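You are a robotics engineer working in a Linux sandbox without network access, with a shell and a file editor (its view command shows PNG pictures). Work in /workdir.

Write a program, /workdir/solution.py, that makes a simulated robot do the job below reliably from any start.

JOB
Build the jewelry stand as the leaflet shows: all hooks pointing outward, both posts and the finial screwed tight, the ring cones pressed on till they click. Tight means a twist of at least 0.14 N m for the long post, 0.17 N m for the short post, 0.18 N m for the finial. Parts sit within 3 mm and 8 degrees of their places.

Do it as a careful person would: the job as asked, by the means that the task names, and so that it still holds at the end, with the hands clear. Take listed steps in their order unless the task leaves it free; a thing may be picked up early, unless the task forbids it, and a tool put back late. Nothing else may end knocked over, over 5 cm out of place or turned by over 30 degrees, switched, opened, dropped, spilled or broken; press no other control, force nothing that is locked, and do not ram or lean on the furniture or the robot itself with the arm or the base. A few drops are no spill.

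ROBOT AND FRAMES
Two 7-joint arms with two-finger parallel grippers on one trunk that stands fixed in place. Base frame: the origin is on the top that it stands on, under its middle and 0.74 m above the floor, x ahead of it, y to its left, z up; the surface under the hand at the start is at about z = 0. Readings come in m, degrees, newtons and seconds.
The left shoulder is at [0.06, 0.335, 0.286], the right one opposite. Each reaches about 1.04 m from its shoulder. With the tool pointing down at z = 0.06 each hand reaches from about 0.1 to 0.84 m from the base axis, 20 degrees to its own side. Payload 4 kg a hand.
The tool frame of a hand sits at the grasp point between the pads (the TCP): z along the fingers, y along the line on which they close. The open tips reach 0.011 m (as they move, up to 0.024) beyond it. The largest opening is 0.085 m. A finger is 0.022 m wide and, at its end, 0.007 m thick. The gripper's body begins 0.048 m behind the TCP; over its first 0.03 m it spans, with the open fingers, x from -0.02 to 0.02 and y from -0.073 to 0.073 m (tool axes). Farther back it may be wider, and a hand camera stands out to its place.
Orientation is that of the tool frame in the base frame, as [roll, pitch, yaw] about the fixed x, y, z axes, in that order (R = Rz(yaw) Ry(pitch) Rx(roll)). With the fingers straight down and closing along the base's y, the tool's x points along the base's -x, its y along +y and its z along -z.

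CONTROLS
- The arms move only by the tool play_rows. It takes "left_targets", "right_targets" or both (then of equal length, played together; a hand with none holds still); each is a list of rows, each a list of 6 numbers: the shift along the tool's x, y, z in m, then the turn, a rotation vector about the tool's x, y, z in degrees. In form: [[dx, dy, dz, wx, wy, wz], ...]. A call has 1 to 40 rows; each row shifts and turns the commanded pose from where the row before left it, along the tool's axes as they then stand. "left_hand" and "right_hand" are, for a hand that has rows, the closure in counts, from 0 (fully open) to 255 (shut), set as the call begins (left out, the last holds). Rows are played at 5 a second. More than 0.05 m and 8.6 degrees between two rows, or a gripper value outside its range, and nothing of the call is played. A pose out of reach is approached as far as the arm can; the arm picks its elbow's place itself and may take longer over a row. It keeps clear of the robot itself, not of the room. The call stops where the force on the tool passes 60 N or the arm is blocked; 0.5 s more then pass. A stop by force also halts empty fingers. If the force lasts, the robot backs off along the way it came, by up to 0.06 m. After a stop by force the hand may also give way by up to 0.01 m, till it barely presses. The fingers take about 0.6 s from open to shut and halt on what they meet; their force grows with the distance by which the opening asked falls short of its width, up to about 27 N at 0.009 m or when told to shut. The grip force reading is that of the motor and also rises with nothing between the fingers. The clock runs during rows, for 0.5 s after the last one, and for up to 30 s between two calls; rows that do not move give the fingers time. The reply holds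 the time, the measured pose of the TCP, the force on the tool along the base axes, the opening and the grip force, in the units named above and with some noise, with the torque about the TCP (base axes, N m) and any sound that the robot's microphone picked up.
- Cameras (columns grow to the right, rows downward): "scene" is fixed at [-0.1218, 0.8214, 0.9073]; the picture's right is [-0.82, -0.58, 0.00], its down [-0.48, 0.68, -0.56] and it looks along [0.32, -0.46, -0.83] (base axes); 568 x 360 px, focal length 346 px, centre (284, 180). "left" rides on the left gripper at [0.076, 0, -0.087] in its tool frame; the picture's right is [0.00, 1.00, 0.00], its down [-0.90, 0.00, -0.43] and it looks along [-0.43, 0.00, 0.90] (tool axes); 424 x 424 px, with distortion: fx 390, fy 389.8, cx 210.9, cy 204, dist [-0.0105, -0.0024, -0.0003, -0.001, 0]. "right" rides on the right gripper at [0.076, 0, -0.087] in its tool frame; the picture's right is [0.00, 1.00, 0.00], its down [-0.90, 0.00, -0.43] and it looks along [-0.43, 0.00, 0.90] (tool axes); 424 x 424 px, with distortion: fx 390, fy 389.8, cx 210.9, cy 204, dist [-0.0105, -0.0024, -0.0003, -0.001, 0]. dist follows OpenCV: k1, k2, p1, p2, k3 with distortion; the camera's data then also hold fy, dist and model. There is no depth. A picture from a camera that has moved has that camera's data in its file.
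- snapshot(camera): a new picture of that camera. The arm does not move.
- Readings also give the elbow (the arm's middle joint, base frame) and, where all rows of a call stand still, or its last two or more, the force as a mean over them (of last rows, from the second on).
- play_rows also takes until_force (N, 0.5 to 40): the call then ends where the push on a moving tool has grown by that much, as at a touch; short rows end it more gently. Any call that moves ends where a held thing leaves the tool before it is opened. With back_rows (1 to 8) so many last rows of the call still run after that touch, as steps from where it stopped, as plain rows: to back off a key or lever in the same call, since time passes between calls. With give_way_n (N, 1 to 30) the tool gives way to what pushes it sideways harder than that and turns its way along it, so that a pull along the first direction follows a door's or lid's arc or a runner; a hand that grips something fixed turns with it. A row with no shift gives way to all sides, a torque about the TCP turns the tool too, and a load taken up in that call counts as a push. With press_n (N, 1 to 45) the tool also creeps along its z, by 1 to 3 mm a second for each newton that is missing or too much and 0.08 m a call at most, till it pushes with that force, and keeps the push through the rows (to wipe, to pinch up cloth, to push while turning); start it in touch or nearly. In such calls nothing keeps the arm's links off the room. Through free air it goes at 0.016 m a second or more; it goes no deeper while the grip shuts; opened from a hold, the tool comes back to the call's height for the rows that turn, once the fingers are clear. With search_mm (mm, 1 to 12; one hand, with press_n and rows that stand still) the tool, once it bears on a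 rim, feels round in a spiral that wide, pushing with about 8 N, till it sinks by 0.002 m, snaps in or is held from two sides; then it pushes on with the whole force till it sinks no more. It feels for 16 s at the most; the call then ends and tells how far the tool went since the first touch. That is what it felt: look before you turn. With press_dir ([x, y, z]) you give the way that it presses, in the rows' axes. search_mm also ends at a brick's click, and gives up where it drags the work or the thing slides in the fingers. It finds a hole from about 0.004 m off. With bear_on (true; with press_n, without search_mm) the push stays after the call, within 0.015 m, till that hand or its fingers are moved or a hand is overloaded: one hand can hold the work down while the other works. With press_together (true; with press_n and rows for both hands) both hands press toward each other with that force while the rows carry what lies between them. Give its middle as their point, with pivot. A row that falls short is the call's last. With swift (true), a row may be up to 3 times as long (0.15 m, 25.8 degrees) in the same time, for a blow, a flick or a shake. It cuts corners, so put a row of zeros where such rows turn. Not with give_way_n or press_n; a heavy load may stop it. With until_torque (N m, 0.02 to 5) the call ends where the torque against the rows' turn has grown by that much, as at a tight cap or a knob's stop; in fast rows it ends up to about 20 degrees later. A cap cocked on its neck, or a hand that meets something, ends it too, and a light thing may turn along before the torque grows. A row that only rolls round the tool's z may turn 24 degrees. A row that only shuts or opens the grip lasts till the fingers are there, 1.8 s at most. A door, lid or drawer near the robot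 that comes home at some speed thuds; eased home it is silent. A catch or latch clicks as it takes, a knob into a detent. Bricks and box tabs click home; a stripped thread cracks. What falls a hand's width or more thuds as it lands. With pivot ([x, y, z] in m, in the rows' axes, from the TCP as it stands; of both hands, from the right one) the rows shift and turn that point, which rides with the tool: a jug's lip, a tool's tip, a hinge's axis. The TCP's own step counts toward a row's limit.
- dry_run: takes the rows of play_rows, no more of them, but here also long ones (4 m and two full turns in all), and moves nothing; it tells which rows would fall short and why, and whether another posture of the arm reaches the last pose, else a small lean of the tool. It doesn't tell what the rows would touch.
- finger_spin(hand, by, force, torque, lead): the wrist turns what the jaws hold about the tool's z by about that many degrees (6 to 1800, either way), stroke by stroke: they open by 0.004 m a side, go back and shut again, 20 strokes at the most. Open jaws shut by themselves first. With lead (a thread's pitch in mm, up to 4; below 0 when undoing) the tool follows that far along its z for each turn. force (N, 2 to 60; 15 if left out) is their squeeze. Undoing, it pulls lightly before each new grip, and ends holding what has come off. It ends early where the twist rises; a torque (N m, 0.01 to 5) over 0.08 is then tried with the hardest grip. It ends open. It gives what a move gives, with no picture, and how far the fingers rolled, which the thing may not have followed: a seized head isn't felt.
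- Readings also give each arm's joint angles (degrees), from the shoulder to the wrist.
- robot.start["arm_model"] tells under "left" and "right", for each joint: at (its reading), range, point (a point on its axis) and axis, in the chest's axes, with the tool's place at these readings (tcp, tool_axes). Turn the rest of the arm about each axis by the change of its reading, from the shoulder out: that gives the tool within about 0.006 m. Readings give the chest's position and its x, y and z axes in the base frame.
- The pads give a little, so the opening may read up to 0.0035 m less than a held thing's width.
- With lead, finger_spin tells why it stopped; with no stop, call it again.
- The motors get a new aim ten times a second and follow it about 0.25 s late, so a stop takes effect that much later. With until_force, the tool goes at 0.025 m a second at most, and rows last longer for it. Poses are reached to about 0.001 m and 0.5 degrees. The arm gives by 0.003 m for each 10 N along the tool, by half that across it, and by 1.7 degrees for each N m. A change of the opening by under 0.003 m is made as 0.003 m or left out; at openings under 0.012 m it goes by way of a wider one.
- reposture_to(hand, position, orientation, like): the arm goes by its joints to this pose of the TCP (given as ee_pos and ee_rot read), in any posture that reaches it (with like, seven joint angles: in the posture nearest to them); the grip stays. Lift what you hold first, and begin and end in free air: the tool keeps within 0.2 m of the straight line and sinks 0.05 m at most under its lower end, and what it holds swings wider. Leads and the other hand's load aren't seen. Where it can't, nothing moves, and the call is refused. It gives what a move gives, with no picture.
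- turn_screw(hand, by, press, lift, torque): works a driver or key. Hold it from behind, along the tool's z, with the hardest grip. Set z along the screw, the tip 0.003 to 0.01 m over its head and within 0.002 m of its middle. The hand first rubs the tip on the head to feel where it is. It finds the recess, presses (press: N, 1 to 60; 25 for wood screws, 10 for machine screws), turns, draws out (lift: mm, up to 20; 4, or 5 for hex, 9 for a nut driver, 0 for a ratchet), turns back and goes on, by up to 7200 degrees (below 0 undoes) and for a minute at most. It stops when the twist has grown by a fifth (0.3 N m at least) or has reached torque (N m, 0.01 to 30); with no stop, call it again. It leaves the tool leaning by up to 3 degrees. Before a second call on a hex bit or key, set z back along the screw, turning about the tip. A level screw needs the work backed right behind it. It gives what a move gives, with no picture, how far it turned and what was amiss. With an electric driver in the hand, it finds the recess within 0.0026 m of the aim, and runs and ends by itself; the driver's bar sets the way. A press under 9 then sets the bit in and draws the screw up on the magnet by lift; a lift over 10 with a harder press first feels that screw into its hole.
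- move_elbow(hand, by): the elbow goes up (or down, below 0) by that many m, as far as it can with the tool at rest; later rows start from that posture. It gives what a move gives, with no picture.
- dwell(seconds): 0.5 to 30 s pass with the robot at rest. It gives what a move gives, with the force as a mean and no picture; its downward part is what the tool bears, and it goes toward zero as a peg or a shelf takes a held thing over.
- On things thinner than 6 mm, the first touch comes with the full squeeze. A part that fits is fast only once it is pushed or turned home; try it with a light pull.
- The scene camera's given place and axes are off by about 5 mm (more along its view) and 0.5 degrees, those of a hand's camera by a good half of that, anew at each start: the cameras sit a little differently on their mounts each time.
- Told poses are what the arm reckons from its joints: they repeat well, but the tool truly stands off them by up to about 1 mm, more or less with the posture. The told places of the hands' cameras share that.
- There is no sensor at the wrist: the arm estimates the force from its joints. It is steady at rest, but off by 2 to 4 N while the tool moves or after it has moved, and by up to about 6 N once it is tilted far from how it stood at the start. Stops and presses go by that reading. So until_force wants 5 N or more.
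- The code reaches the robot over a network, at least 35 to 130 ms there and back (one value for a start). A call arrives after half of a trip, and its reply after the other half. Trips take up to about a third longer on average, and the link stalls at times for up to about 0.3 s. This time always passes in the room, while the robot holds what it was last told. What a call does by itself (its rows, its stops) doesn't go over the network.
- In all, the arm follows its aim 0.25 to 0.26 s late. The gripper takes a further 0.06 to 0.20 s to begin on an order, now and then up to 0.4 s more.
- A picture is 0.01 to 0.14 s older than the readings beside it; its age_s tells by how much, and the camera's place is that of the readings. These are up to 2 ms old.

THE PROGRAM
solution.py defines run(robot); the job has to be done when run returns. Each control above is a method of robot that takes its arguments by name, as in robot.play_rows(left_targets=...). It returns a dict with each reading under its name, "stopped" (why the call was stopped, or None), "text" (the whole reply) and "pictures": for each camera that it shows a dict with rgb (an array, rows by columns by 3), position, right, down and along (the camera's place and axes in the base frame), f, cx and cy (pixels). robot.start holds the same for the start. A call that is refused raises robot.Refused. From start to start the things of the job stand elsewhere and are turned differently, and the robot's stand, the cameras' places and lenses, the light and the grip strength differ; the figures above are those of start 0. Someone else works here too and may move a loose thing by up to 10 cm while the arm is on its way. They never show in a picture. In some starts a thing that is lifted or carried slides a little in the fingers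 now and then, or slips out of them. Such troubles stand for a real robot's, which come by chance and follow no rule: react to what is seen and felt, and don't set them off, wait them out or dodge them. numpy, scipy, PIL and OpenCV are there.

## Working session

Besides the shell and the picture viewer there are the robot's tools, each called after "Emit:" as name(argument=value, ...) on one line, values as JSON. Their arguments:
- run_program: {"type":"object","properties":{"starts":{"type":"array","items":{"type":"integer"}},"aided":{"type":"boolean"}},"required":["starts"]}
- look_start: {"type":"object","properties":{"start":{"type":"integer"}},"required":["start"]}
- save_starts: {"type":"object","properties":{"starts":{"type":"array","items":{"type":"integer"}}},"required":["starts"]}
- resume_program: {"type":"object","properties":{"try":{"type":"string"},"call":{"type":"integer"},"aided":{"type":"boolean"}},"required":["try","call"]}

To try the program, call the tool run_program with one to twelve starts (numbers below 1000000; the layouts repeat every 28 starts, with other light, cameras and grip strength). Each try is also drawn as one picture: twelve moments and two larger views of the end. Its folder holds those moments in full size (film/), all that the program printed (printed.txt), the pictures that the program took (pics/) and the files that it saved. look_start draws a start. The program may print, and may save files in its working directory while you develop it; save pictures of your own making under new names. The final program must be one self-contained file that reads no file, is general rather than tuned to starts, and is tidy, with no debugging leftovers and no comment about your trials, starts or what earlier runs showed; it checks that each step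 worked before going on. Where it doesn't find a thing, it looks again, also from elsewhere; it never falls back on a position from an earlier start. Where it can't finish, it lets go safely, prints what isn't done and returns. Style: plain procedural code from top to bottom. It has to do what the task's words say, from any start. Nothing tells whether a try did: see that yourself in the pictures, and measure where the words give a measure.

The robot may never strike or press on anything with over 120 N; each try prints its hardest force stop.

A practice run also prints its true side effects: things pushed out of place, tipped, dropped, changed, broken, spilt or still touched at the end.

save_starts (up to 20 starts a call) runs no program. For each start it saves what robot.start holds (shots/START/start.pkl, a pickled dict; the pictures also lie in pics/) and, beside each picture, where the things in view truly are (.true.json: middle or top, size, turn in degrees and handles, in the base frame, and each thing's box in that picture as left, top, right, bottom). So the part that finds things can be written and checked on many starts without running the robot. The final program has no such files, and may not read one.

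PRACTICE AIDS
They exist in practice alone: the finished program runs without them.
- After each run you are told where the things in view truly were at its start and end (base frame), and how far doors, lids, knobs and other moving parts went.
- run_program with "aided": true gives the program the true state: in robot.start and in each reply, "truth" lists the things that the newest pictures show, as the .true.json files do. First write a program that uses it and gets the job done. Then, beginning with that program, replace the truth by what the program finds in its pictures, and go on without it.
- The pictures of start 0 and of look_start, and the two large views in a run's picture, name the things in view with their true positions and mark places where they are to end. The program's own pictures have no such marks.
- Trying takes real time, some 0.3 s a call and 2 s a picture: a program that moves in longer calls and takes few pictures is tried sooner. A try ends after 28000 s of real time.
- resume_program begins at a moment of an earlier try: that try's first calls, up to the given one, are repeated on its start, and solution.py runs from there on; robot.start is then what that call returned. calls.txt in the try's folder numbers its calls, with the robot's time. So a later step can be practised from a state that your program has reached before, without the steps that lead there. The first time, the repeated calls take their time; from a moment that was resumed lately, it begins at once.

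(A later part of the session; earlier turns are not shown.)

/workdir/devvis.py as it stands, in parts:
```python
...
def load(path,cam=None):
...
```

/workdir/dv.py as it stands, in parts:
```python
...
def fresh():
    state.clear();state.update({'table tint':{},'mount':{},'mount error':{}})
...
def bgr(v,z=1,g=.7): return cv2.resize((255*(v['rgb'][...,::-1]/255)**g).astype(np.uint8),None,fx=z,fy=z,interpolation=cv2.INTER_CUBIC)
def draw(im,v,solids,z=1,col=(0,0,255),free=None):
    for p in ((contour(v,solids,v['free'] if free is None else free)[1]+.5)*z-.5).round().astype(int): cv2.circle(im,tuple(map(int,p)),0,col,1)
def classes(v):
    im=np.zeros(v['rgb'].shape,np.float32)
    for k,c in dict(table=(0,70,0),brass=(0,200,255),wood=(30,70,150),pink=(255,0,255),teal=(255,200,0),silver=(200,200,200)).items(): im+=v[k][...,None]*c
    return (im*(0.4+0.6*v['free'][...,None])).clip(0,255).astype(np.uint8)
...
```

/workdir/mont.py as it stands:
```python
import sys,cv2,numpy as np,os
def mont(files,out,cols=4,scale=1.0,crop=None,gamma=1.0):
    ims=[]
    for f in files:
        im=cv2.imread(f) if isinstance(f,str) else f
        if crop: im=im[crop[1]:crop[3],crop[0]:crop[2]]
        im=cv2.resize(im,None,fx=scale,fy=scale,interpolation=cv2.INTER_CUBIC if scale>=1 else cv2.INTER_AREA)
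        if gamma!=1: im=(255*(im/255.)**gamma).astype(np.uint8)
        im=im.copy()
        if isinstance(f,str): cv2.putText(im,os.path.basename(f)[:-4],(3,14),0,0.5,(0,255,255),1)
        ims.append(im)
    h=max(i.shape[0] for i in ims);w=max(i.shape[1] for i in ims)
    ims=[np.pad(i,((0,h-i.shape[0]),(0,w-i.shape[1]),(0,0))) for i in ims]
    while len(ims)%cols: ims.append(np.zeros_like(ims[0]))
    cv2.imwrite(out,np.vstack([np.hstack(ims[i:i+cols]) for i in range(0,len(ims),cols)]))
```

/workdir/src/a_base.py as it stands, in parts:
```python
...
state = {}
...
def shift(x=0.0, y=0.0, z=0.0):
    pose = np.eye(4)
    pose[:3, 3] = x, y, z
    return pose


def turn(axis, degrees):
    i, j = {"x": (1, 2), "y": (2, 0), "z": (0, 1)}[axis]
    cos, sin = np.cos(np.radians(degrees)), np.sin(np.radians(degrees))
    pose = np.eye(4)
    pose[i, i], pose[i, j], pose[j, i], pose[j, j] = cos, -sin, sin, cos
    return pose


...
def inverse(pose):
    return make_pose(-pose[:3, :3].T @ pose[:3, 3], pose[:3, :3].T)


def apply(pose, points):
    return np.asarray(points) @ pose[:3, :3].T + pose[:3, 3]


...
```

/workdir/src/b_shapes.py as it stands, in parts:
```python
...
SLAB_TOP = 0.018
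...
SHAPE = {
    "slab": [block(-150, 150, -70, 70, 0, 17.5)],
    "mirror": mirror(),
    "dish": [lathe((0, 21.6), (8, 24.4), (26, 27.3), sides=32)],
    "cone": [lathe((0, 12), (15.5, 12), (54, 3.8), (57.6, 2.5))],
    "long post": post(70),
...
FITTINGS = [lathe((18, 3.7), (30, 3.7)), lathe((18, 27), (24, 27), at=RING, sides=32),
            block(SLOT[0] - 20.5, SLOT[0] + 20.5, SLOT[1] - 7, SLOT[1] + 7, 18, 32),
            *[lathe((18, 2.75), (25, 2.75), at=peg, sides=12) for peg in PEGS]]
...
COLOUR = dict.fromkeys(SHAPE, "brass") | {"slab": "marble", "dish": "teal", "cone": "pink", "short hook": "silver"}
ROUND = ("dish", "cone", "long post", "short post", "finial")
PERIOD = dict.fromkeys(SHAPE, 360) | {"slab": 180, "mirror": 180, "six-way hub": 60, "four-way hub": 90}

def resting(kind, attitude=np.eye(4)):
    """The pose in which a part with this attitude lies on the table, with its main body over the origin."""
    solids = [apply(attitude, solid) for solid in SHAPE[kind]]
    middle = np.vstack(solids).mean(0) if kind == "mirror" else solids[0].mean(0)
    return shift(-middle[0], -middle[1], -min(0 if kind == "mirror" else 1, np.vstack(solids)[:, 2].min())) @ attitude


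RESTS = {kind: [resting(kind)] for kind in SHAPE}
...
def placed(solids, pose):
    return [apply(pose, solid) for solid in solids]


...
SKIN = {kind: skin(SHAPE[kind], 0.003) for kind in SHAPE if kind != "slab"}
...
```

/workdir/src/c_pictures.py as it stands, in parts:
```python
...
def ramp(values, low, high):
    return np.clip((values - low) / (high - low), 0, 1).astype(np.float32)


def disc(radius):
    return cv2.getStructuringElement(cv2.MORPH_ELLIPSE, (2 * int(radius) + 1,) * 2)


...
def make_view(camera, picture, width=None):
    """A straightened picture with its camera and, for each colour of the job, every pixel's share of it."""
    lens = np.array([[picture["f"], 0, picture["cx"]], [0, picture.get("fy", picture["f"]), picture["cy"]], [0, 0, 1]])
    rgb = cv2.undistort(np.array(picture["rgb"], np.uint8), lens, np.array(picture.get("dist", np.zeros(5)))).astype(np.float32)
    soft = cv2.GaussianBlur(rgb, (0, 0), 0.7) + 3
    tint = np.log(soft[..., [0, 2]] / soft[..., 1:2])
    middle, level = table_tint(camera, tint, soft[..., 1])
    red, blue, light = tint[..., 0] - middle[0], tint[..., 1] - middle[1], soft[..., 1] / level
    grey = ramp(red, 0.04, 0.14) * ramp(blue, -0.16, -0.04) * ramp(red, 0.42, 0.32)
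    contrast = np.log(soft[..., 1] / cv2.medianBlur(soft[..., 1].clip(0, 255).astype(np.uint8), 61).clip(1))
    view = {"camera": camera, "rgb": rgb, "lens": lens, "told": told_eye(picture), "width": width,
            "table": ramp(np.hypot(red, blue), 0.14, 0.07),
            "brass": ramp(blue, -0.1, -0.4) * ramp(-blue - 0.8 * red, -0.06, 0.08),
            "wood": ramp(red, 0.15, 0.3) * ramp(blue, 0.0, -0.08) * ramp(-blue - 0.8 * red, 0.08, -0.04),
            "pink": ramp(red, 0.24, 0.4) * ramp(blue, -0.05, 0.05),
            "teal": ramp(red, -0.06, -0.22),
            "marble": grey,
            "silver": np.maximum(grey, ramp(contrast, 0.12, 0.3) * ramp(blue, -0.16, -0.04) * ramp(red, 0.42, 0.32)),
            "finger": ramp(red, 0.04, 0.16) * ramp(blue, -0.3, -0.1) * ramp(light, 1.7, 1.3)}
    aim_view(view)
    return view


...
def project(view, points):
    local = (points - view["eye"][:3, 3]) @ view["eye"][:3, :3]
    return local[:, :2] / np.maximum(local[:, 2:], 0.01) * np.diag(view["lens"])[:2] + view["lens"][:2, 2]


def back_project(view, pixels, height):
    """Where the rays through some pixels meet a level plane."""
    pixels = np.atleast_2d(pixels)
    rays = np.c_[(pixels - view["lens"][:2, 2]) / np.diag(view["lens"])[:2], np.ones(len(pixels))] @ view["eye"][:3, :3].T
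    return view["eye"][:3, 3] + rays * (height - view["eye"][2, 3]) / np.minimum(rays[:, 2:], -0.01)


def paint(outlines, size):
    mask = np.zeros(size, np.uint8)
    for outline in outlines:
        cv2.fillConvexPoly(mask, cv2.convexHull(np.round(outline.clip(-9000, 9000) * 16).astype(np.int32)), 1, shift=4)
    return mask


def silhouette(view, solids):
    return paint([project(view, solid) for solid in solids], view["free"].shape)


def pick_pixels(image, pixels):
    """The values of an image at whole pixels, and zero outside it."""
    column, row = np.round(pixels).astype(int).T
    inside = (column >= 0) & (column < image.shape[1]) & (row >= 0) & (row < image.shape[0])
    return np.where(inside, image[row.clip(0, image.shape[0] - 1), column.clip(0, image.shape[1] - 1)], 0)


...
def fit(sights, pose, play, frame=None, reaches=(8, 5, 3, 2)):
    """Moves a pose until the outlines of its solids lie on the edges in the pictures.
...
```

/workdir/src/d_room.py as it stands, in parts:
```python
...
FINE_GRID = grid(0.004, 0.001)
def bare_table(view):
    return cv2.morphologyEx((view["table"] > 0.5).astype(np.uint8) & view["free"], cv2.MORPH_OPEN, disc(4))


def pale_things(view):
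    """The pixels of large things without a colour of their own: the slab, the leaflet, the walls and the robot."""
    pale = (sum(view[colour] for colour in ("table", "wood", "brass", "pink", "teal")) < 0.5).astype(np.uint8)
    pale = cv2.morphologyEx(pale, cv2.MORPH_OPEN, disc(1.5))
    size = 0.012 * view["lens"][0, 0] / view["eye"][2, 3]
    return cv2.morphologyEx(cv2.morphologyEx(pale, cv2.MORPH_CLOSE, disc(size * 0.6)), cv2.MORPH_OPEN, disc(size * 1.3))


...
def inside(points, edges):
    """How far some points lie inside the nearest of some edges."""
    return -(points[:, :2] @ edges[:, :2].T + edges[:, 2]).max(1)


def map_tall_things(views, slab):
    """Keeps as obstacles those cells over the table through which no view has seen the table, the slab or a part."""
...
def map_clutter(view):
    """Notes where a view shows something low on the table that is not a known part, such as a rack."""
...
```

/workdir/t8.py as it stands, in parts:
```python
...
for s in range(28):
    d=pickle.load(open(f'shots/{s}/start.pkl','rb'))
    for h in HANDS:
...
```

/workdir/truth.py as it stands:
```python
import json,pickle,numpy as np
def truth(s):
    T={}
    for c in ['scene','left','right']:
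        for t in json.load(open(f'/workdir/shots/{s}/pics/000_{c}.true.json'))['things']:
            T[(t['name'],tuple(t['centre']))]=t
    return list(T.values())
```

```bash
cd /workdir && cat > src/f_finding.py <<'EOF'


# ---------------------------------------------------------------- finding things

def middle_of(thing):
    return apply(thing["pose"], SHAPE[thing["kind"]][0].mean(0) if thing["kind"] != "mirror" else [0, 0, 0.05])


def is_upright(pose):
    return pose[2, 2] > 0.97


def loose(*kinds):
    return [thing for thing in state["things"] if not thing["fitted"] and (not kinds or thing["kind"] in kinds)]


def usable_pixels(view, colour):
    """The pixels that can show a loose part of this colour: not the fingers, not the stand and not other things' fringes."""
    fitted = [solid for thing in state["things"] if thing["fitted"]
              for solid in placed(FITTINGS if thing["kind"] == "slab" else SHAPE[thing["kind"]], thing["pose"])]
    hidden = cv2.dilate(silhouette(view, fitted), disc(5))
    if colour == "silver":
        others = (view["wood"] + view["pink"] + view["brass"] + view["teal"] > 0.6).astype(np.uint8)
        hidden |= cv2.dilate(cv2.morphologyEx(others, cv2.MORPH_OPEN, disc(1)) | pale_things(view), disc(3))
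    return view["free"] & ~hidden


def best_overlays(view, evidence, pixel, kinds, floor, scale):
    """Slides the outline of every resting pose over the evidence round a pixel, and gives the best few poses."""
    small = cv2.resize(evidence, None, fx=scale, fy=scale, interpolation=cv2.INTER_AREA)
    rows, columns = np.nonzero(small > 0.1)
    if not len(rows):
        return []
    spot, padded, overlays = back_project(view, pixel, floor + 0.01)[0], np.pad(small, 200), []
    for kind in kinds:
        for rest in RESTS[kind]:
            tries = []
            for yaw in [0] if kind in ROUND and is_upright(rest) else range(0, PERIOD[kind], 15 if PERIOD[kind] == 360 else 8):
                pose = shift(spot[0], spot[1], floor) @ turn("z", yaw) @ rest
                flats = [(project(view, solid) + 0.5) * scale - 0.5 for solid in placed(SHAPE[kind], pose)]
                low, high = np.floor(np.vstack(flats).min(0)).astype(int), np.ceil(np.vstack(flats).max(0)).astype(int)
                size = np.minimum(high - low + 1, 200)
                corner = np.array([columns.min(), rows.min()]) - size * 2 // 3
                end = np.array([columns.max(), rows.max()]) + size * 2 // 3 + 2
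                window = padded[corner[1] + 200:end[1] + 200, corner[0] + 200:end[0] + 200]
                template = paint([flat - low for flat in flats], size[::-1]).astype(np.float32)
                _, gain, _, at = cv2.minMaxLoc(cv2.matchTemplate(window, template, cv2.TM_CCORR))
                middle = middle_of({"kind": kind, "pose": pose})
                moved = back_project(view, project(view, middle[None]) + (corner + at - low) / scale, middle[2])[0]
                tries.append((gain, kind, shift(*(moved - middle)) @ pose))
            overlays += sorted(tries, key=lambda overlay: -overlay[0])[:2]
    return sorted(overlays, key=lambda overlay: -overlay[0])[:6]


def judge(view, kind, pose, free, evidence):
    """Fits a resting part to a view and tells how well it explains what is there."""
    sights = [(view, COLOUR[kind], SHAPE[kind], free)]
    pose, match, shown = fit(sights, pose, (6, 6, 0.2, 0.2, 0.2, 10), reaches=(8, 5, 3, 2))
    mask = silhouette(view, placed(SHAPE[kind], pose))
    ring = cv2.dilate(mask, disc(8)) & ~mask & view["free"]
    distance = np.linalg.norm(pose[:3, 3] - view["eye"][:3, 3])
    return {"kind": kind, "pose": pose, "fitted": False, "match": match, "shown": shown, "mask": mask,
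            "gain": (evidence * mask).sum(), "green": (view["table"] * ring).sum() / max(1, ring.sum()),
            "trust": match * shown / (0.3 + distance)}


def search(view, colour):
    """The parts of one colour that a view shows lying about."""
    free, found = usable_pixels(view, colour), []
    left = (view[colour] > 0.4).astype(np.uint8) & free
    if colour != "marble":
        left &= cv2.dilate(bare_table(view), disc(30)) | silhouette(view, placed(SHAPE["slab"], state["slab"]["pose"]))
    count, labels = cv2.connectedComponents(cv2.dilate(left, disc(3)))
    for label in range(1, count):
        blob = left & (labels == label)
        while blob.any():
            pixel = np.argwhere(blob).mean(0)[::-1]
            spot = back_project(view, pixel, 0.01)[0]
            distance = np.linalg.norm(spot - view["eye"][:3, 3])
            area = blob.sum() * (1000 * distance / view["lens"][0, 0]) ** 2
            kinds = [kind for kind in SHAPE if COLOUR[kind] == colour and area > LEAST_AREA[kind]]
            if not kinds or distance > 0.9 or inside(spot[None], state["edges"])[0] < 0:
                break
            on_slab = colour != "marble" and (np.abs(apply(inverse(state["slab"]["pose"]), spot)[:2]) < [0.145, 0.065]).all()
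            evidence = (np.where(left & ~cv2.dilate(blob, disc(2)), 0.3, view[colour]) - 0.3).astype(np.float32) * free
            evidence = np.where(cv2.dilate(blob, disc(4)), evidence, np.minimum(evidence, 0))
            scale = min(1, distance / 0.45) / (5 if colour == "marble" else 1)
            overlays = best_overlays(view, evidence, pixel, kinds, SLAB_TOP * on_slab, scale)
            judged = [judge(view, kind, pose, free, evidence) for _, kind, pose in overlays]
            best = max(judged, key=lambda thing: thing["gain"] * (0.3 + thing["match"]), default=None)
            if best is None or best["gain"] <= 0:
                break
            if best["match"] > 0.45 and best["shown"] > 0.45 and (on_slab or best["green"] > 0.3):
                found.append({key: best[key] for key in ("kind", "pose", "fitted", "match", "shown", "trust")})
            blob &= ~cv2.dilate(best["mask"], disc(3))
            free = free & ~best["mask"]
    return found


def find_slab(views):
    """The slab's pose; its fittings tell which way round it lies."""
    best = (0.45, None)
    for view in views:
        for thing in search(view, "marble"):
            for yaw in (0, 180):
                sights = [(view, "marble", SHAPE["slab"], view["free"]), (view, "brass", FITTINGS, view["free"])]
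                pose = fit(sights, thing["pose"] @ turn("z", yaw), (6, 6, 0.2, 0.2, 0.2, 5))[0]
                _, match, shown = fit(sights[1:], pose, (1, 1, 0.2, 0.2, 0.2, 0.5), reaches=(2,))
                best = max(best, (match * min(1, 0.4 + shown * thing["shown"]), pose), key=lambda option: option[0])
    return best[1]


def update_things(view):
    """Brings the list of loose parts up to date with a view."""
    for thing in loose():
        mask = silhouette(view, placed(SHAPE[thing["kind"]], thing["pose"])) & view["free"]
        if thing is not state["held"] and mask.sum() > 40 and (view["table"] * mask).sum() > 0.55 * mask.sum():
            forget(thing)
    for new in [thing for colour in ("teal", "pink", "brass", "silver") for thing in search(view, colour)]:
        old = [thing for thing in loose() if COLOUR[thing["kind"]] == COLOUR[new["kind"]]
               and np.linalg.norm(middle_of(thing)[:2] - middle_of(new)[:2]) < 0.013]
        if not old:
            state["things"].append(new)
        elif new["trust"] > 0.85 * old[0]["trust"]:
            old[0].update(new)
    map_clutter(view)


def forget(thing):
    state["things"] = [other for other in state["things"] if other is not thing]
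EOF
python - <<'EOF'
p='/workdir/src/b_shapes.py';s=open(p).read()
s=s.replace('''

def resting(''','''LEAST_AREA = dict.fromkeys(SHAPE, 250) | {"slab": 15000, "dish": 700, "six-way hub": 1000, "four-way hub": 800, "long hook": 130, "short hook": 130}


def resting(''')
open(p,'w').write(s)
EOF
cat >> dv.py <<'EOF'
NAMES={'marble slab':'slab','earring dish':'dish','two-sided mirror':'mirror','ring cone':'cone'}
def loadv(run,n,cal=None,restore=False):
    d=pickle.load(open(f'{run}/v{n:03d}.pkl','rb'))
    if restore: state.update(d['state']);state['slab']=next((t for t in state['things'] if t['kind']=='slab'),None)
    v=make_view(d['hand'],d['picture'],d['width']);v['truth']=d['truth'];v['n']=n;return v
def alltruth(run):
    T={}
    for f in sorted(glob.glob(run+'/v*.pkl')):
        for t in (pickle.load(open(f,'rb'))['truth'] or {'things':[]}): T[(t['name'],tuple(t['centre']))]=t
    return list(T.values())
def show_things(v,things,z=1):
    im=bgr(v,z)
    for t in things:
        draw(im,v,placed(SHAPE[t['kind']],t['pose']),z)
        p=(project(v,middle_of(t)[None])[0]*z).astype(int)
        if abs(p).max()<5000: cv2.putText(im,t['kind'].replace('long ','L').replace('short ','S')[:5]+' %.2f'%t.get('match',0),(int(p[0])+8,int(p[1])),0,0.35,(0,255,255),1)
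    cv2.putText(im,str(v.get('n')),(3,14),0,0.5,(0,255,255),1)
    return im
EOF
cat > t2.py <<'EOF'
exec(open('dv.py').read())
def cen(t):
    V=np.vstack(SHAPE[t['kind']]+(FITTINGS if t['kind']=='slab' else []));lo,hi=V.min(0),V.max(0)
    if t['kind']=='mirror':lo[2]=0
    return apply(t['pose'],(lo+hi)/2)
for s in sys.argv[1:]:
    run=f'runs/008_start{s}';fresh();state.update(pickle.load(open(run+'/end.pkl','rb')))
    ns=[n for n in pickle.load(open(run+'/survey.pkl','rb')) if n] or list(range(1,10))
    t0=time.time();V=[loadv(run,n) for n in ns];t1=time.time()
    sl=find_slab(V);t2=time.time()
    state['slab']={'kind':'slab','pose':sl,'fitted':True};state['things']=[state['slab']]
    ims=[]
    for v in V: update_things(v);ims.append(show_things(v,state['things']))
    t3=time.time();map_tall_things(V,sl);t4=time.time()
    mont(ims,f'tmp/s{s}.png',4)
    T=alltruth(run);out=[];used=set()
    for t in state['things']:
        c=cen(t);m=[(np.linalg.norm(c[:2]-u['centre'][:2]),i) for i,u in enumerate(T) if NAMES.get(u['name'],u['name'])==t['kind']]
        d,i=min(m) if m else (1,-1)
        if d<0.02:used.add(i)
        if d>0.003 or t.get('match',1)<0.7: out.append(f"{t['kind']} {c[:2].round(3)} d={d*1000:.0f} m={t.get('match',1):.2f} sh={t.get('shown',1):.2f}")
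    print(s,'n',len(state['things']),'t %.1f %.1f %.1f %.1f'%(t1-t0,t2-t1,t3-t2,t4-t3),len(state['tall']),out,'MISSED',[(u['name'],u['centre']) for i,u in enumerate(T) if i not in used and 'holder' not in u['name']])
    top=np.zeros((600,375,3),np.uint8)
    px=lambda P:(np.c_[(P[:,0]+0.4),(1.2-P[:,1])]*250).astype(int)
    cv2.polylines(top,[px(state['table'])],True,(0,255,0))
    for P in sorted(state['tall'].tolist(),key=lambda p:p[2]): cv2.circle(top,tuple(map(int,px(np.array([P]))[0])),2,(255,int(P[2]*900),0),-1)
    for p in px(FINE_GRID[state['clutter']]): top[p[1],p[0]]=(0,100,200)
    for t in state['things']:
        for p in px(apply(t['pose'],SKIN[t['kind']])): top[p[1],p[0]]=(200,200,200)
    cv2.imwrite(f'tmp/m{s}.png',top)
EOF
python t2.py 0 1
```

```text
0 n 20 t 0.2 0.5 5.2 0.1 4265 ['finial [0.48  0.158] d=1000 m=1.00 sh=1.00', 'finial [0.436 0.042] d=1000 m=1.00 sh=1.00'] MISSED [('two-sided mirror', [0.369, 0.499, 0.041]), ('long post', [0.472, 0.167, 0.054])]
1 n 21 t 0.3 0.7 6.6 0.1 4454 ['short post [0.464 0.452] d=1000 m=0.97 sh=1.00', 'long hook [ 0.314 -0.018] d=3 m=0.89 sh=1.00', 'finial [0.141 0.199] d=1000 m=0.93 sh=1.00', 'mirror [0.361 0.46 ] d=3 m=0.64 sh=1.00', 'short post [0.403 0.149] d=1000 m=0.82 sh=1.00'] MISSED [('long post', [0.403, 0.149, 0.054])]
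```

View /workdir/tmp/s0.png

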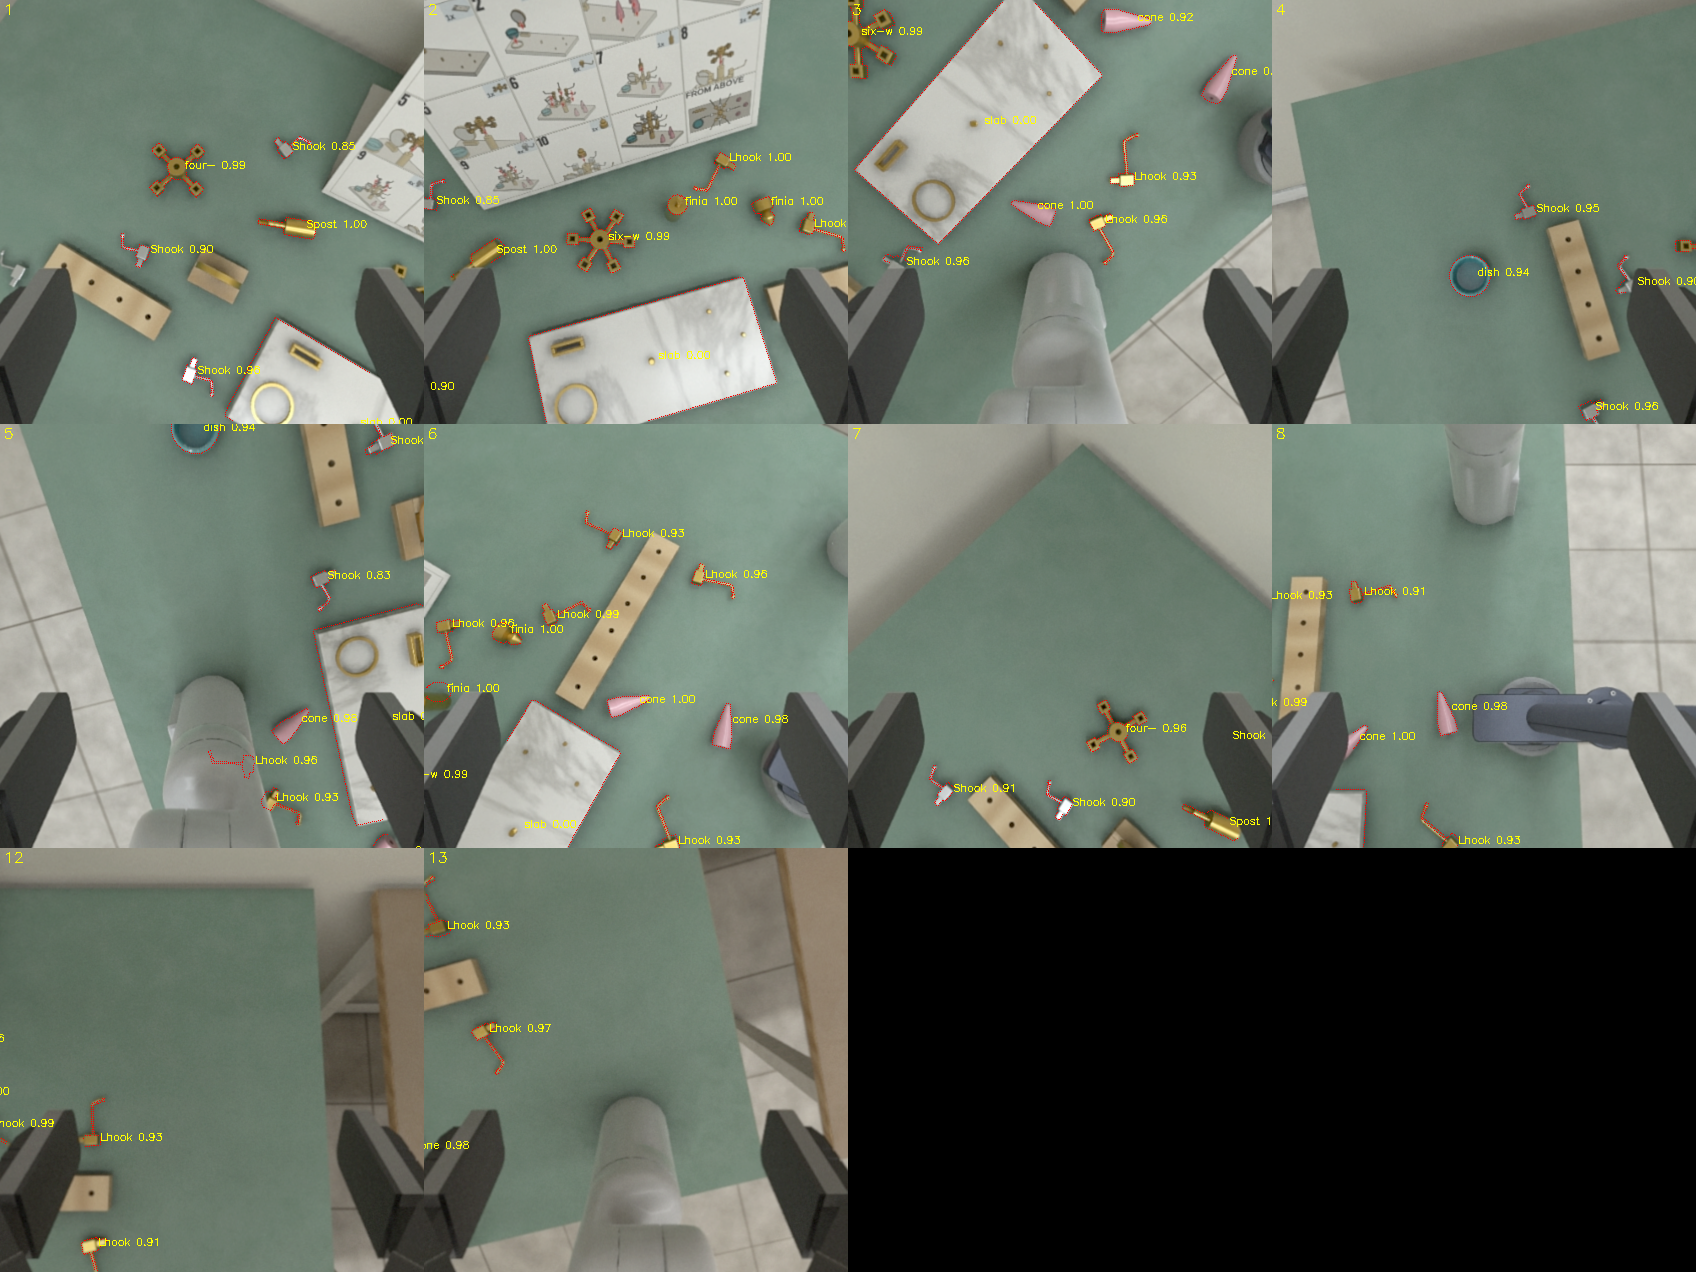

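```bash
cd /workdir && python -c "
import pickle
for n in (1,3,5,8):
    d=pickle.load(open(f'runs/008_start0/v{n:03d}.pkl','rb'));print([t['name'] for t in d['truth']]); print(d['truth'][0])
"
```

```text
['marble slab', 'earring dish', 'two-sided mirror', 'six-way hub', 'long hook', 'long hook', 'long hook', 'four-way hub', 'short hook', 'short hook', 'short hook', 'short hook', 'ring cone', 'ring cone', 'ring cone', 'long post']
{'name': 'marble slab', 'centre': [0.29, 0.25, 0.016], 'size': [0.3, 0.14, 0.032], 'yaw': -90.0, 'tilt': 0, 'foot_top_z': [0.0, 0.032]}
['marble slab', 'earring dish', 'two-sided mirror', 'six-way hub', 'long hook', 'long hook', 'long hook', 'long hook', 'long hook', 'four-way hub', 'short hook', 'short hook', 'short hook', 'short hook', 'ring cone', 'ring cone']
{'name': 'marble slab', 'centre': [0.29, 0.25, 0.016], 'size': [0.3, 0.14, 0.032], 'yaw': -90.0, 'tilt': 0, 'foot_top_z': [0.0, 0.032]}
['marble slab', 'earring dish', 'two-sided mirror', 'six-way hub', 'long hook', 'long hook', 'long hook', 'long hook', 'four-way hub', 'short hook', 'short hook', 'short hook', 'short hook', 'ring cone', 'ring cone', 'ring cone']
{'name': 'marble slab', 'centre': [0.29, 0.25, 0.016], 'size': [0.3, 0.14, 0.032], 'yaw': -90.0, 'tilt': 0, 'foot_top_z': [0.0, 0.032]}
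['marble slab', 'earring dish', 'two-sided mirror', 'six-way hub', 'long hook', 'long hook', 'long hook', 'long hook', 'long hook', 'four-way hub', 'short hook', 'short hook', 'short hook', 'short hook', 'ring cone', 'ring cone']
{'name': 'marble slab', 'centre': [0.29, 0.25, 0.016], 'size': [0.3, 0.14, 0.032], 'yaw': -90.0, 'tilt': 0, 'foot_top_z': [0.0, 0.032]}
```

```bash
cd /workdir && python - <<'EOF'
p='/workdir/src/f_finding.py';s=open(p).read()
s=s.replace('''    distance = np.linalg.norm(pose[:3, 3] - view["eye"][:3, 3])
    return {''','''    ray = view["eye"][:3, 3] - pose[:3, 3]
    distance = np.linalg.norm(ray)
    end_on = kind in ROUND and kind != "dish" and abs(ray @ pose[:3, 2]) > 0.965 * distance
    return {''')
s=s.replace('''"green": (view["table"] * ring).sum()''','''"green": ((view["table"] + view["wood"]) * ring).sum()''')
s=s.replace('''"trust": match * shown / (0.3 + distance)}''','''"trust": match * shown / (0.3 + distance) / (1 + end_on)}''')
open(p,'w').write(s)
p='/workdir/src/c_pictures.py';s=open(p).read()
s=s.replace('''"brass": ramp(blue, -0.1, -0.4) * ramp(-blue - 0.8 * red, -0.06, 0.08),''','''"brass": np.maximum(ramp(blue, -0.1, -0.4) * ramp(-blue - 0.8 * red, -0.06, 0.08), glare * ramp(blue, 0.12, 0.02)),''')
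s=s.replace('''    contrast = np''','''    glare = ramp(soft[..., 0], 225, 250)
    contrast = np''')
open(p,'w').write(s)
EOF
(python t2.py 0 1 2 4 5 8 > tmp/o1 &  python t2.py 11 13 15 18 22 25 > tmp/o2; wait); sed -E 's/(short post|finial) \[[^]]*\] d=1000/\1/g' tmp/o1 tmp/o2; python -c "
from mont import mont
mont([f'tmp/m{s}.png' for s in (0,1,2,4,5,8,11,13,15,18)],'tmp/a.png',5)"
```

```text
0 n 21 t 0.2 0.5 5.3 0.2 4265 ['finial m=1.00 sh=1.00', 'finial m=1.00 sh=1.00'] MISSED [('long post', [0.472, 0.167, 0.054])]
1 n 21 t 0.3 0.7 6.8 0.2 4454 ['short post m=0.97 sh=1.00', 'long hook [ 0.314 -0.018] d=3 m=0.89 sh=1.00', 'finial m=0.93 sh=1.00'] MISSED []
2 n 22 t 0.3 0.6 8.0 0.1 3855 ['short post m=0.96 sh=1.00', 'mirror [0.319 0.071] d=1 m=0.60 sh=1.00', 'finial m=0.96 sh=1.00', 'long hook [ 0.158 -0.377] d=3 m=0.90 sh=1.00', 'long hook [ 0.133 -0.202] d=3 m=0.95 sh=1.00', 'long hook [ 0.168 -0.575] d=4 m=0.90 sh=1.00', 'finial m=1.00 sh=1.00'] MISSED []
4 n 22 t 0.2 0.6 6.2 0.1 4156 ['short post m=0.98 sh=1.00', 'short post m=0.82 sh=1.00', 'six-way hub [ 0.188 -0.008] d=1 m=0.50 sh=1.00', 'finial m=0.86 sh=1.00', 'short hook [0.158 0.002] d=328 m=0.78 sh=0.51', 'short hook [0.398 0.043] d=373 m=0.59 sh=0.64'] MISSED [('long hook', [0.114, 0.235, 0.007])]
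5 n 21 t 0.3 0.5 6.3 0.1 3717 ['finial m=0.98 sh=1.00', 'long post [0.436 0.032] d=1000 m=0.98 sh=1.00', 'short post m=0.99 sh=1.00', 'mirror [0.312 0.259] d=2 m=0.61 sh=1.00', 'long hook [0.51  0.253] d=516 m=0.47 sh=0.54', 'cone [ 0.146 -0.008] d=186 m=0.94 sh=1.00'] MISSED [('short hook', [0.51, 0.035, 0.007])]
8 n 24 t 0.2 0.5 7.4 0.1 3889 ['finial m=1.00 sh=1.00', 'finial m=0.62 sh=1.00', 'short hook [ 0.143 -0.673] d=671 m=0.65 sh=0.59', 'finial m=0.65 sh=1.00'] MISSED []
11 n 20 t 0.3 0.3 5.9 0.1 3873 ['finial m=0.95 sh=1.00', 'short post m=0.97 sh=1.00', 'long post [ 0.428 -0.124] d=1000 m=0.96 sh=1.00', 'long hook [ 0.195 -0.161] d=3 m=0.94 sh=1.00', 'long hook [ 0.128 -0.186] d=3 m=0.95 sh=1.00'] MISSED [('short hook', [0.568, 0.169, 0.007])]
13 n 20 t 0.2 0.7 6.5 0.2 3599 ['finial m=0.92 sh=1.00', 'four-way hub [0.662 0.276] d=3 m=0.97 sh=1.00', 'short post m=0.96 sh=1.00', 'long post [0.395 0.082] d=1000 m=0.98 sh=1.00'] MISSED [('short hook', [0.64, 0.49, 0.007])]
15 n 21 t 0.2 0.6 4.9 0.2 4277 ['cone [ 0.489 -0.092] d=105 m=1.00 sh=1.00', 'finial m=1.00 sh=1.00', 'short post m=0.99 sh=1.00', 'long post [0.399 0.133] d=1000 m=0.95 sh=1.00'] MISSED []
18 n 22 t 0.3 0.6 6.7 0.2 4233 ['finial m=1.00 sh=1.00', 'short post m=1.00 sh=1.00', 'finial m=0.96 sh=1.00', 'short hook [ 0.223 -0.732] d=687 m=0.93 sh=0.52'] MISSED []
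22 n 21 t 0.3 0.5 7.4 0.1 3961 ['dish [0.144 0.265] d=3 m=0.95 sh=1.00', 'short post [0.159 0.111] d=3 m=0.99 sh=1.00', 'six-way hub [ 0.423 -0.158] d=5 m=0.95 sh=1.00'] MISSED []
25 n 21 t 0.3 0.4 7.5 0.2 3753 ['short post m=0.99 sh=1.00', 'short hook [0.468 0.039] d=3 m=0.88 sh=1.00', 'long post [ 0.407 -0.104] d=1000 m=0.98 sh=1.00', 'finial m=1.00 sh=1.00', 'cone [ 0.487 -0.407] d=263 m=1.00 sh=1.00'] MISSED []
```

View /workdir/tmp/a.png

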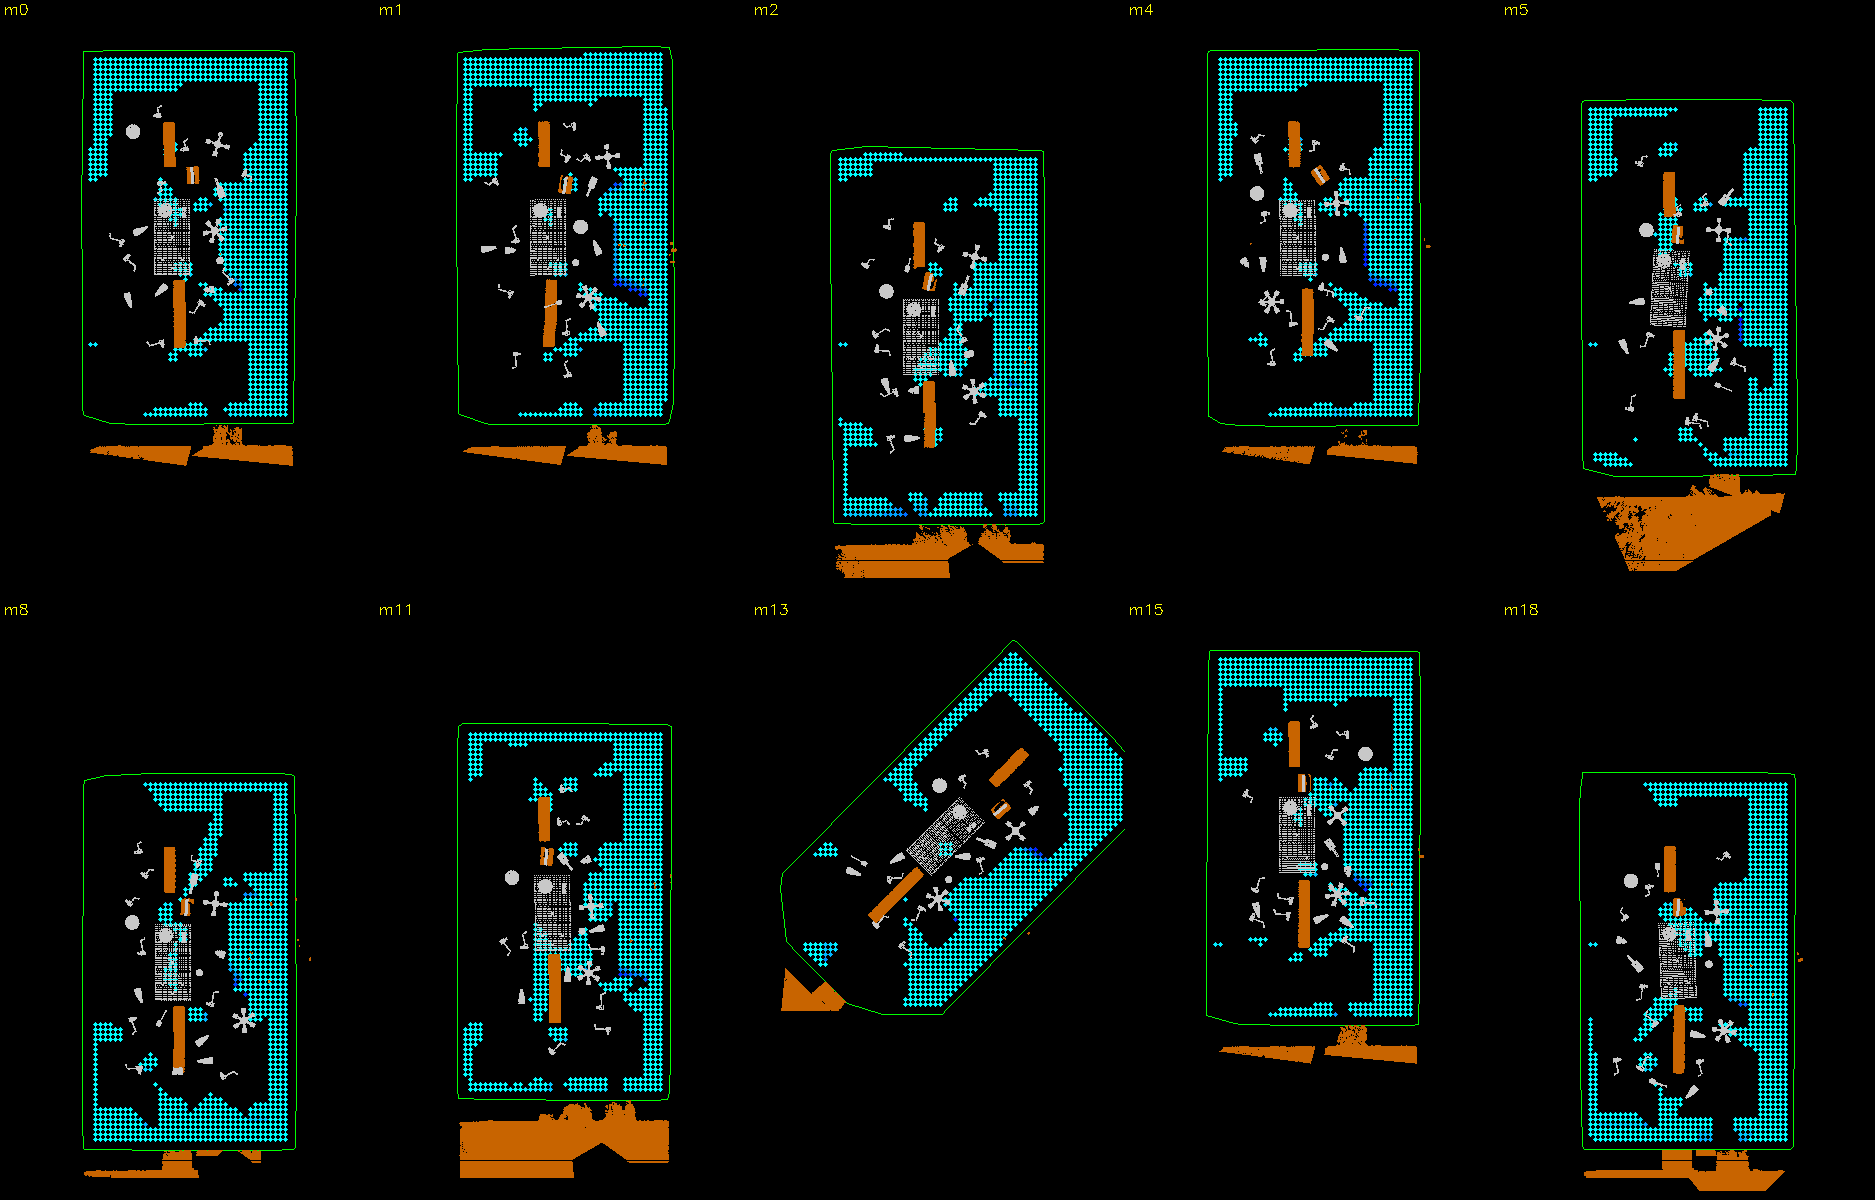

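```bash
cd /workdir && cat > t3.py <<'EOF'
exec(open('dv.py').read())
def leaf(W,D,H,B): return [np.array([[x,y,z] for y in (-W/2,W/2) for x,z in ((0,0),(D,H),(B,0))])]
ims=[]
for s in (0,2,5):
    run=f'runs/008_start{s}';fresh();state.update(pickle.load(open(run+'/end.pkl','rb')))
    V=[loadv(run,n) for n in pickle.load(open(run+'/survey.pkl','rb')) if n]
    st=pickle.load(open(run+'/start.pkl','rb'))
    V+=[make_view(c,st['pictures'][c],None if c=='scene' else .0853) for c in ('left','right','scene')]
    V=[v for v in V if pick_pixels(v['free'],project(v,np.array([[0.62,{0:.25,2:-.15,5:.05}[s]+d,0.05] for d in (-.17,0,.17)]))).any()]
    print(s,len(V))
    for v in V[:5]:
        im=bgr(v)[:424,:424].copy()
        for x in (0.5,0.6,0.7):
            for y in np.arange(-0.5,0.6,0.1):
                p=project(v,np.array([[x,y,0]]))[0].astype(int);cv2.circle(im,tuple(map(int,p)),2,(0,0,255),-1);cv2.putText(im,'%.1f,%.1f'%(x,y),tuple(map(int,p)),0,.3,(255,0,0))
        ims.append(im)
mont(ims[:12],'tmp/a.png',4)
EOF
python t3.py
```

```text
0 5
2 6
5 5
```

View /workdir/tmp/a.png

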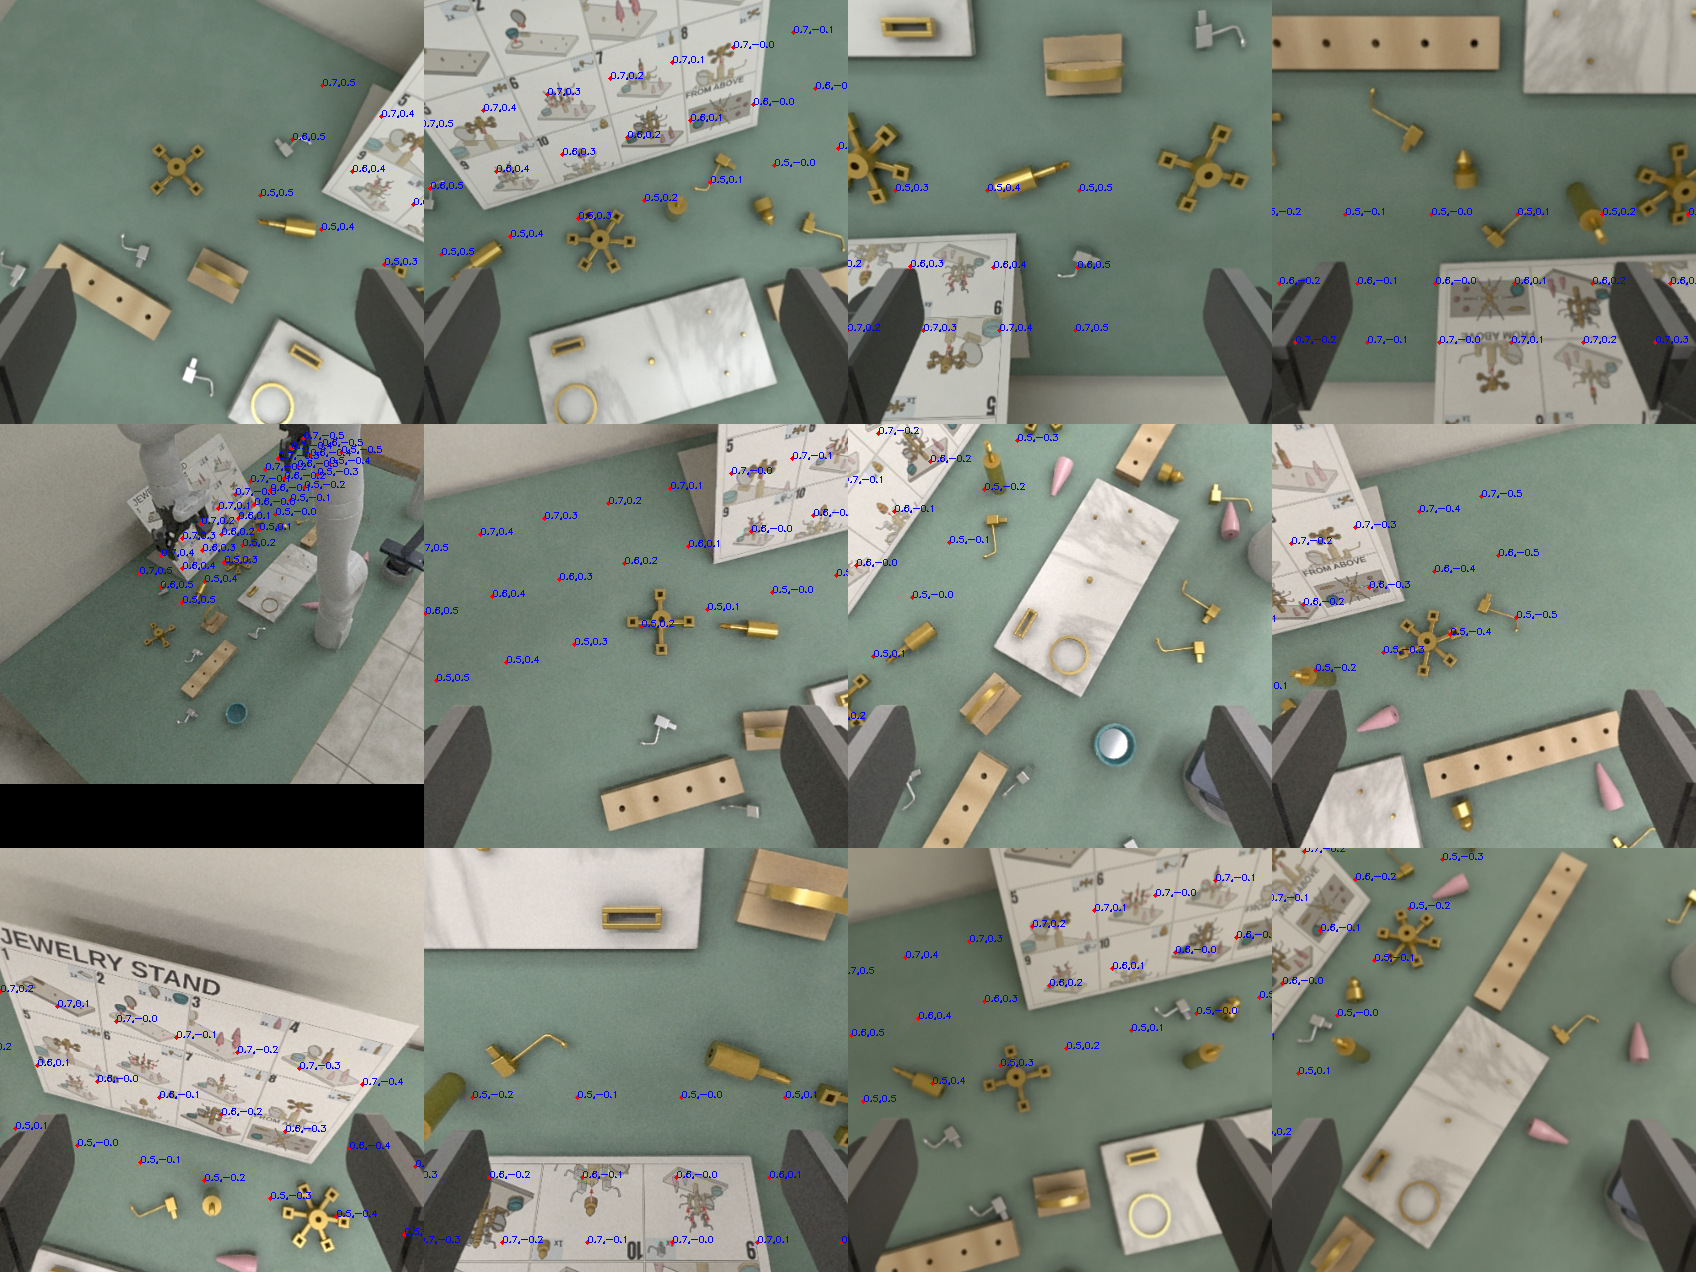

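```bash
cd /workdir && cat > t3.py <<'EOF'
exec(open('dv.py').read())
run='runs/008_start2';fresh();state.update(pickle.load(open(run+'/end.pkl','rb')))
st=pickle.load(open(run+'/start.pkl','rb'))
V=[loadv(run,n) for n in pickle.load(open(run+'/survey.pkl','rb')) if n]+[make_view(c,st['pictures'][c],None if c=='scene' else .0853) for c in ('left','right','scene')]
V=[v for v in V if pick_pixels(v['free'],project(v,np.array([[0.62,-.15+d,0.05] for d in (-.17,0,.17)]))).any()]
v=V[3]
a,b=back_project(v,np.array([[44,243.],[313,315]]),0);print(a,b,np.linalg.norm(a-b))
e=(b-a)/np.linalg.norm(b-a);ray=back_project(v,np.array([418,177.]),0)[0]-v['eye'][:3,3]
t=((b-v['eye'][:3,3])@e)/(ray@e);p=v['eye'][:3,3]+t*ray;print(p,p-b)
EOF
python t3.py
```

```text
[0.5649 0.0765 0.    ] [ 0.5653 -0.3506  0.    ] 0.4271381976793756
[ 0.7177 -0.3505  0.2572] [0.1525 0.0001 0.2572]
```

```bash
cd /workdir && cat > t3.py <<'EOF'
exec(open('dv.py').read())
ims=[]
for s,P in ((5,(0.51,0.035)),(11,(0.568,0.169)),(13,(0.64,0.49)),(4,(0.188,-0.008)),(8,(0.143,-0.673)),(18,(0.223,-0.732)),(4,(0.398,0.043))):
    run=f'runs/008_start{s}';fresh();state.update(pickle.load(open(run+'/end.pkl','rb')))
    for n in [n for n in pickle.load(open(run+'/survey.pkl','rb')) if n] or range(1,10):
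        v=loadv(run,n);p=project(v,np.array([[*P,0.007]]))
        if pick_pixels(v['free'],p)[0]:
            x,y=np.clip(p[0].astype(int)-40,0,344)
            a=np.vstack([bgr(v)[y:y+80,x:x+80],classes(v)[y:y+80,x:x+80]]);a=cv2.resize(a,None,fx=2.4,fy=2.4,interpolation=cv2.INTER_CUBIC);cv2.putText(a,f'{s}:{n}',(2,12),0,.5,(0,255,255));ims.append(a)
mont(ims,'tmp/a.png',9)
EOF
python t3.py
```

```text
(no output)
```

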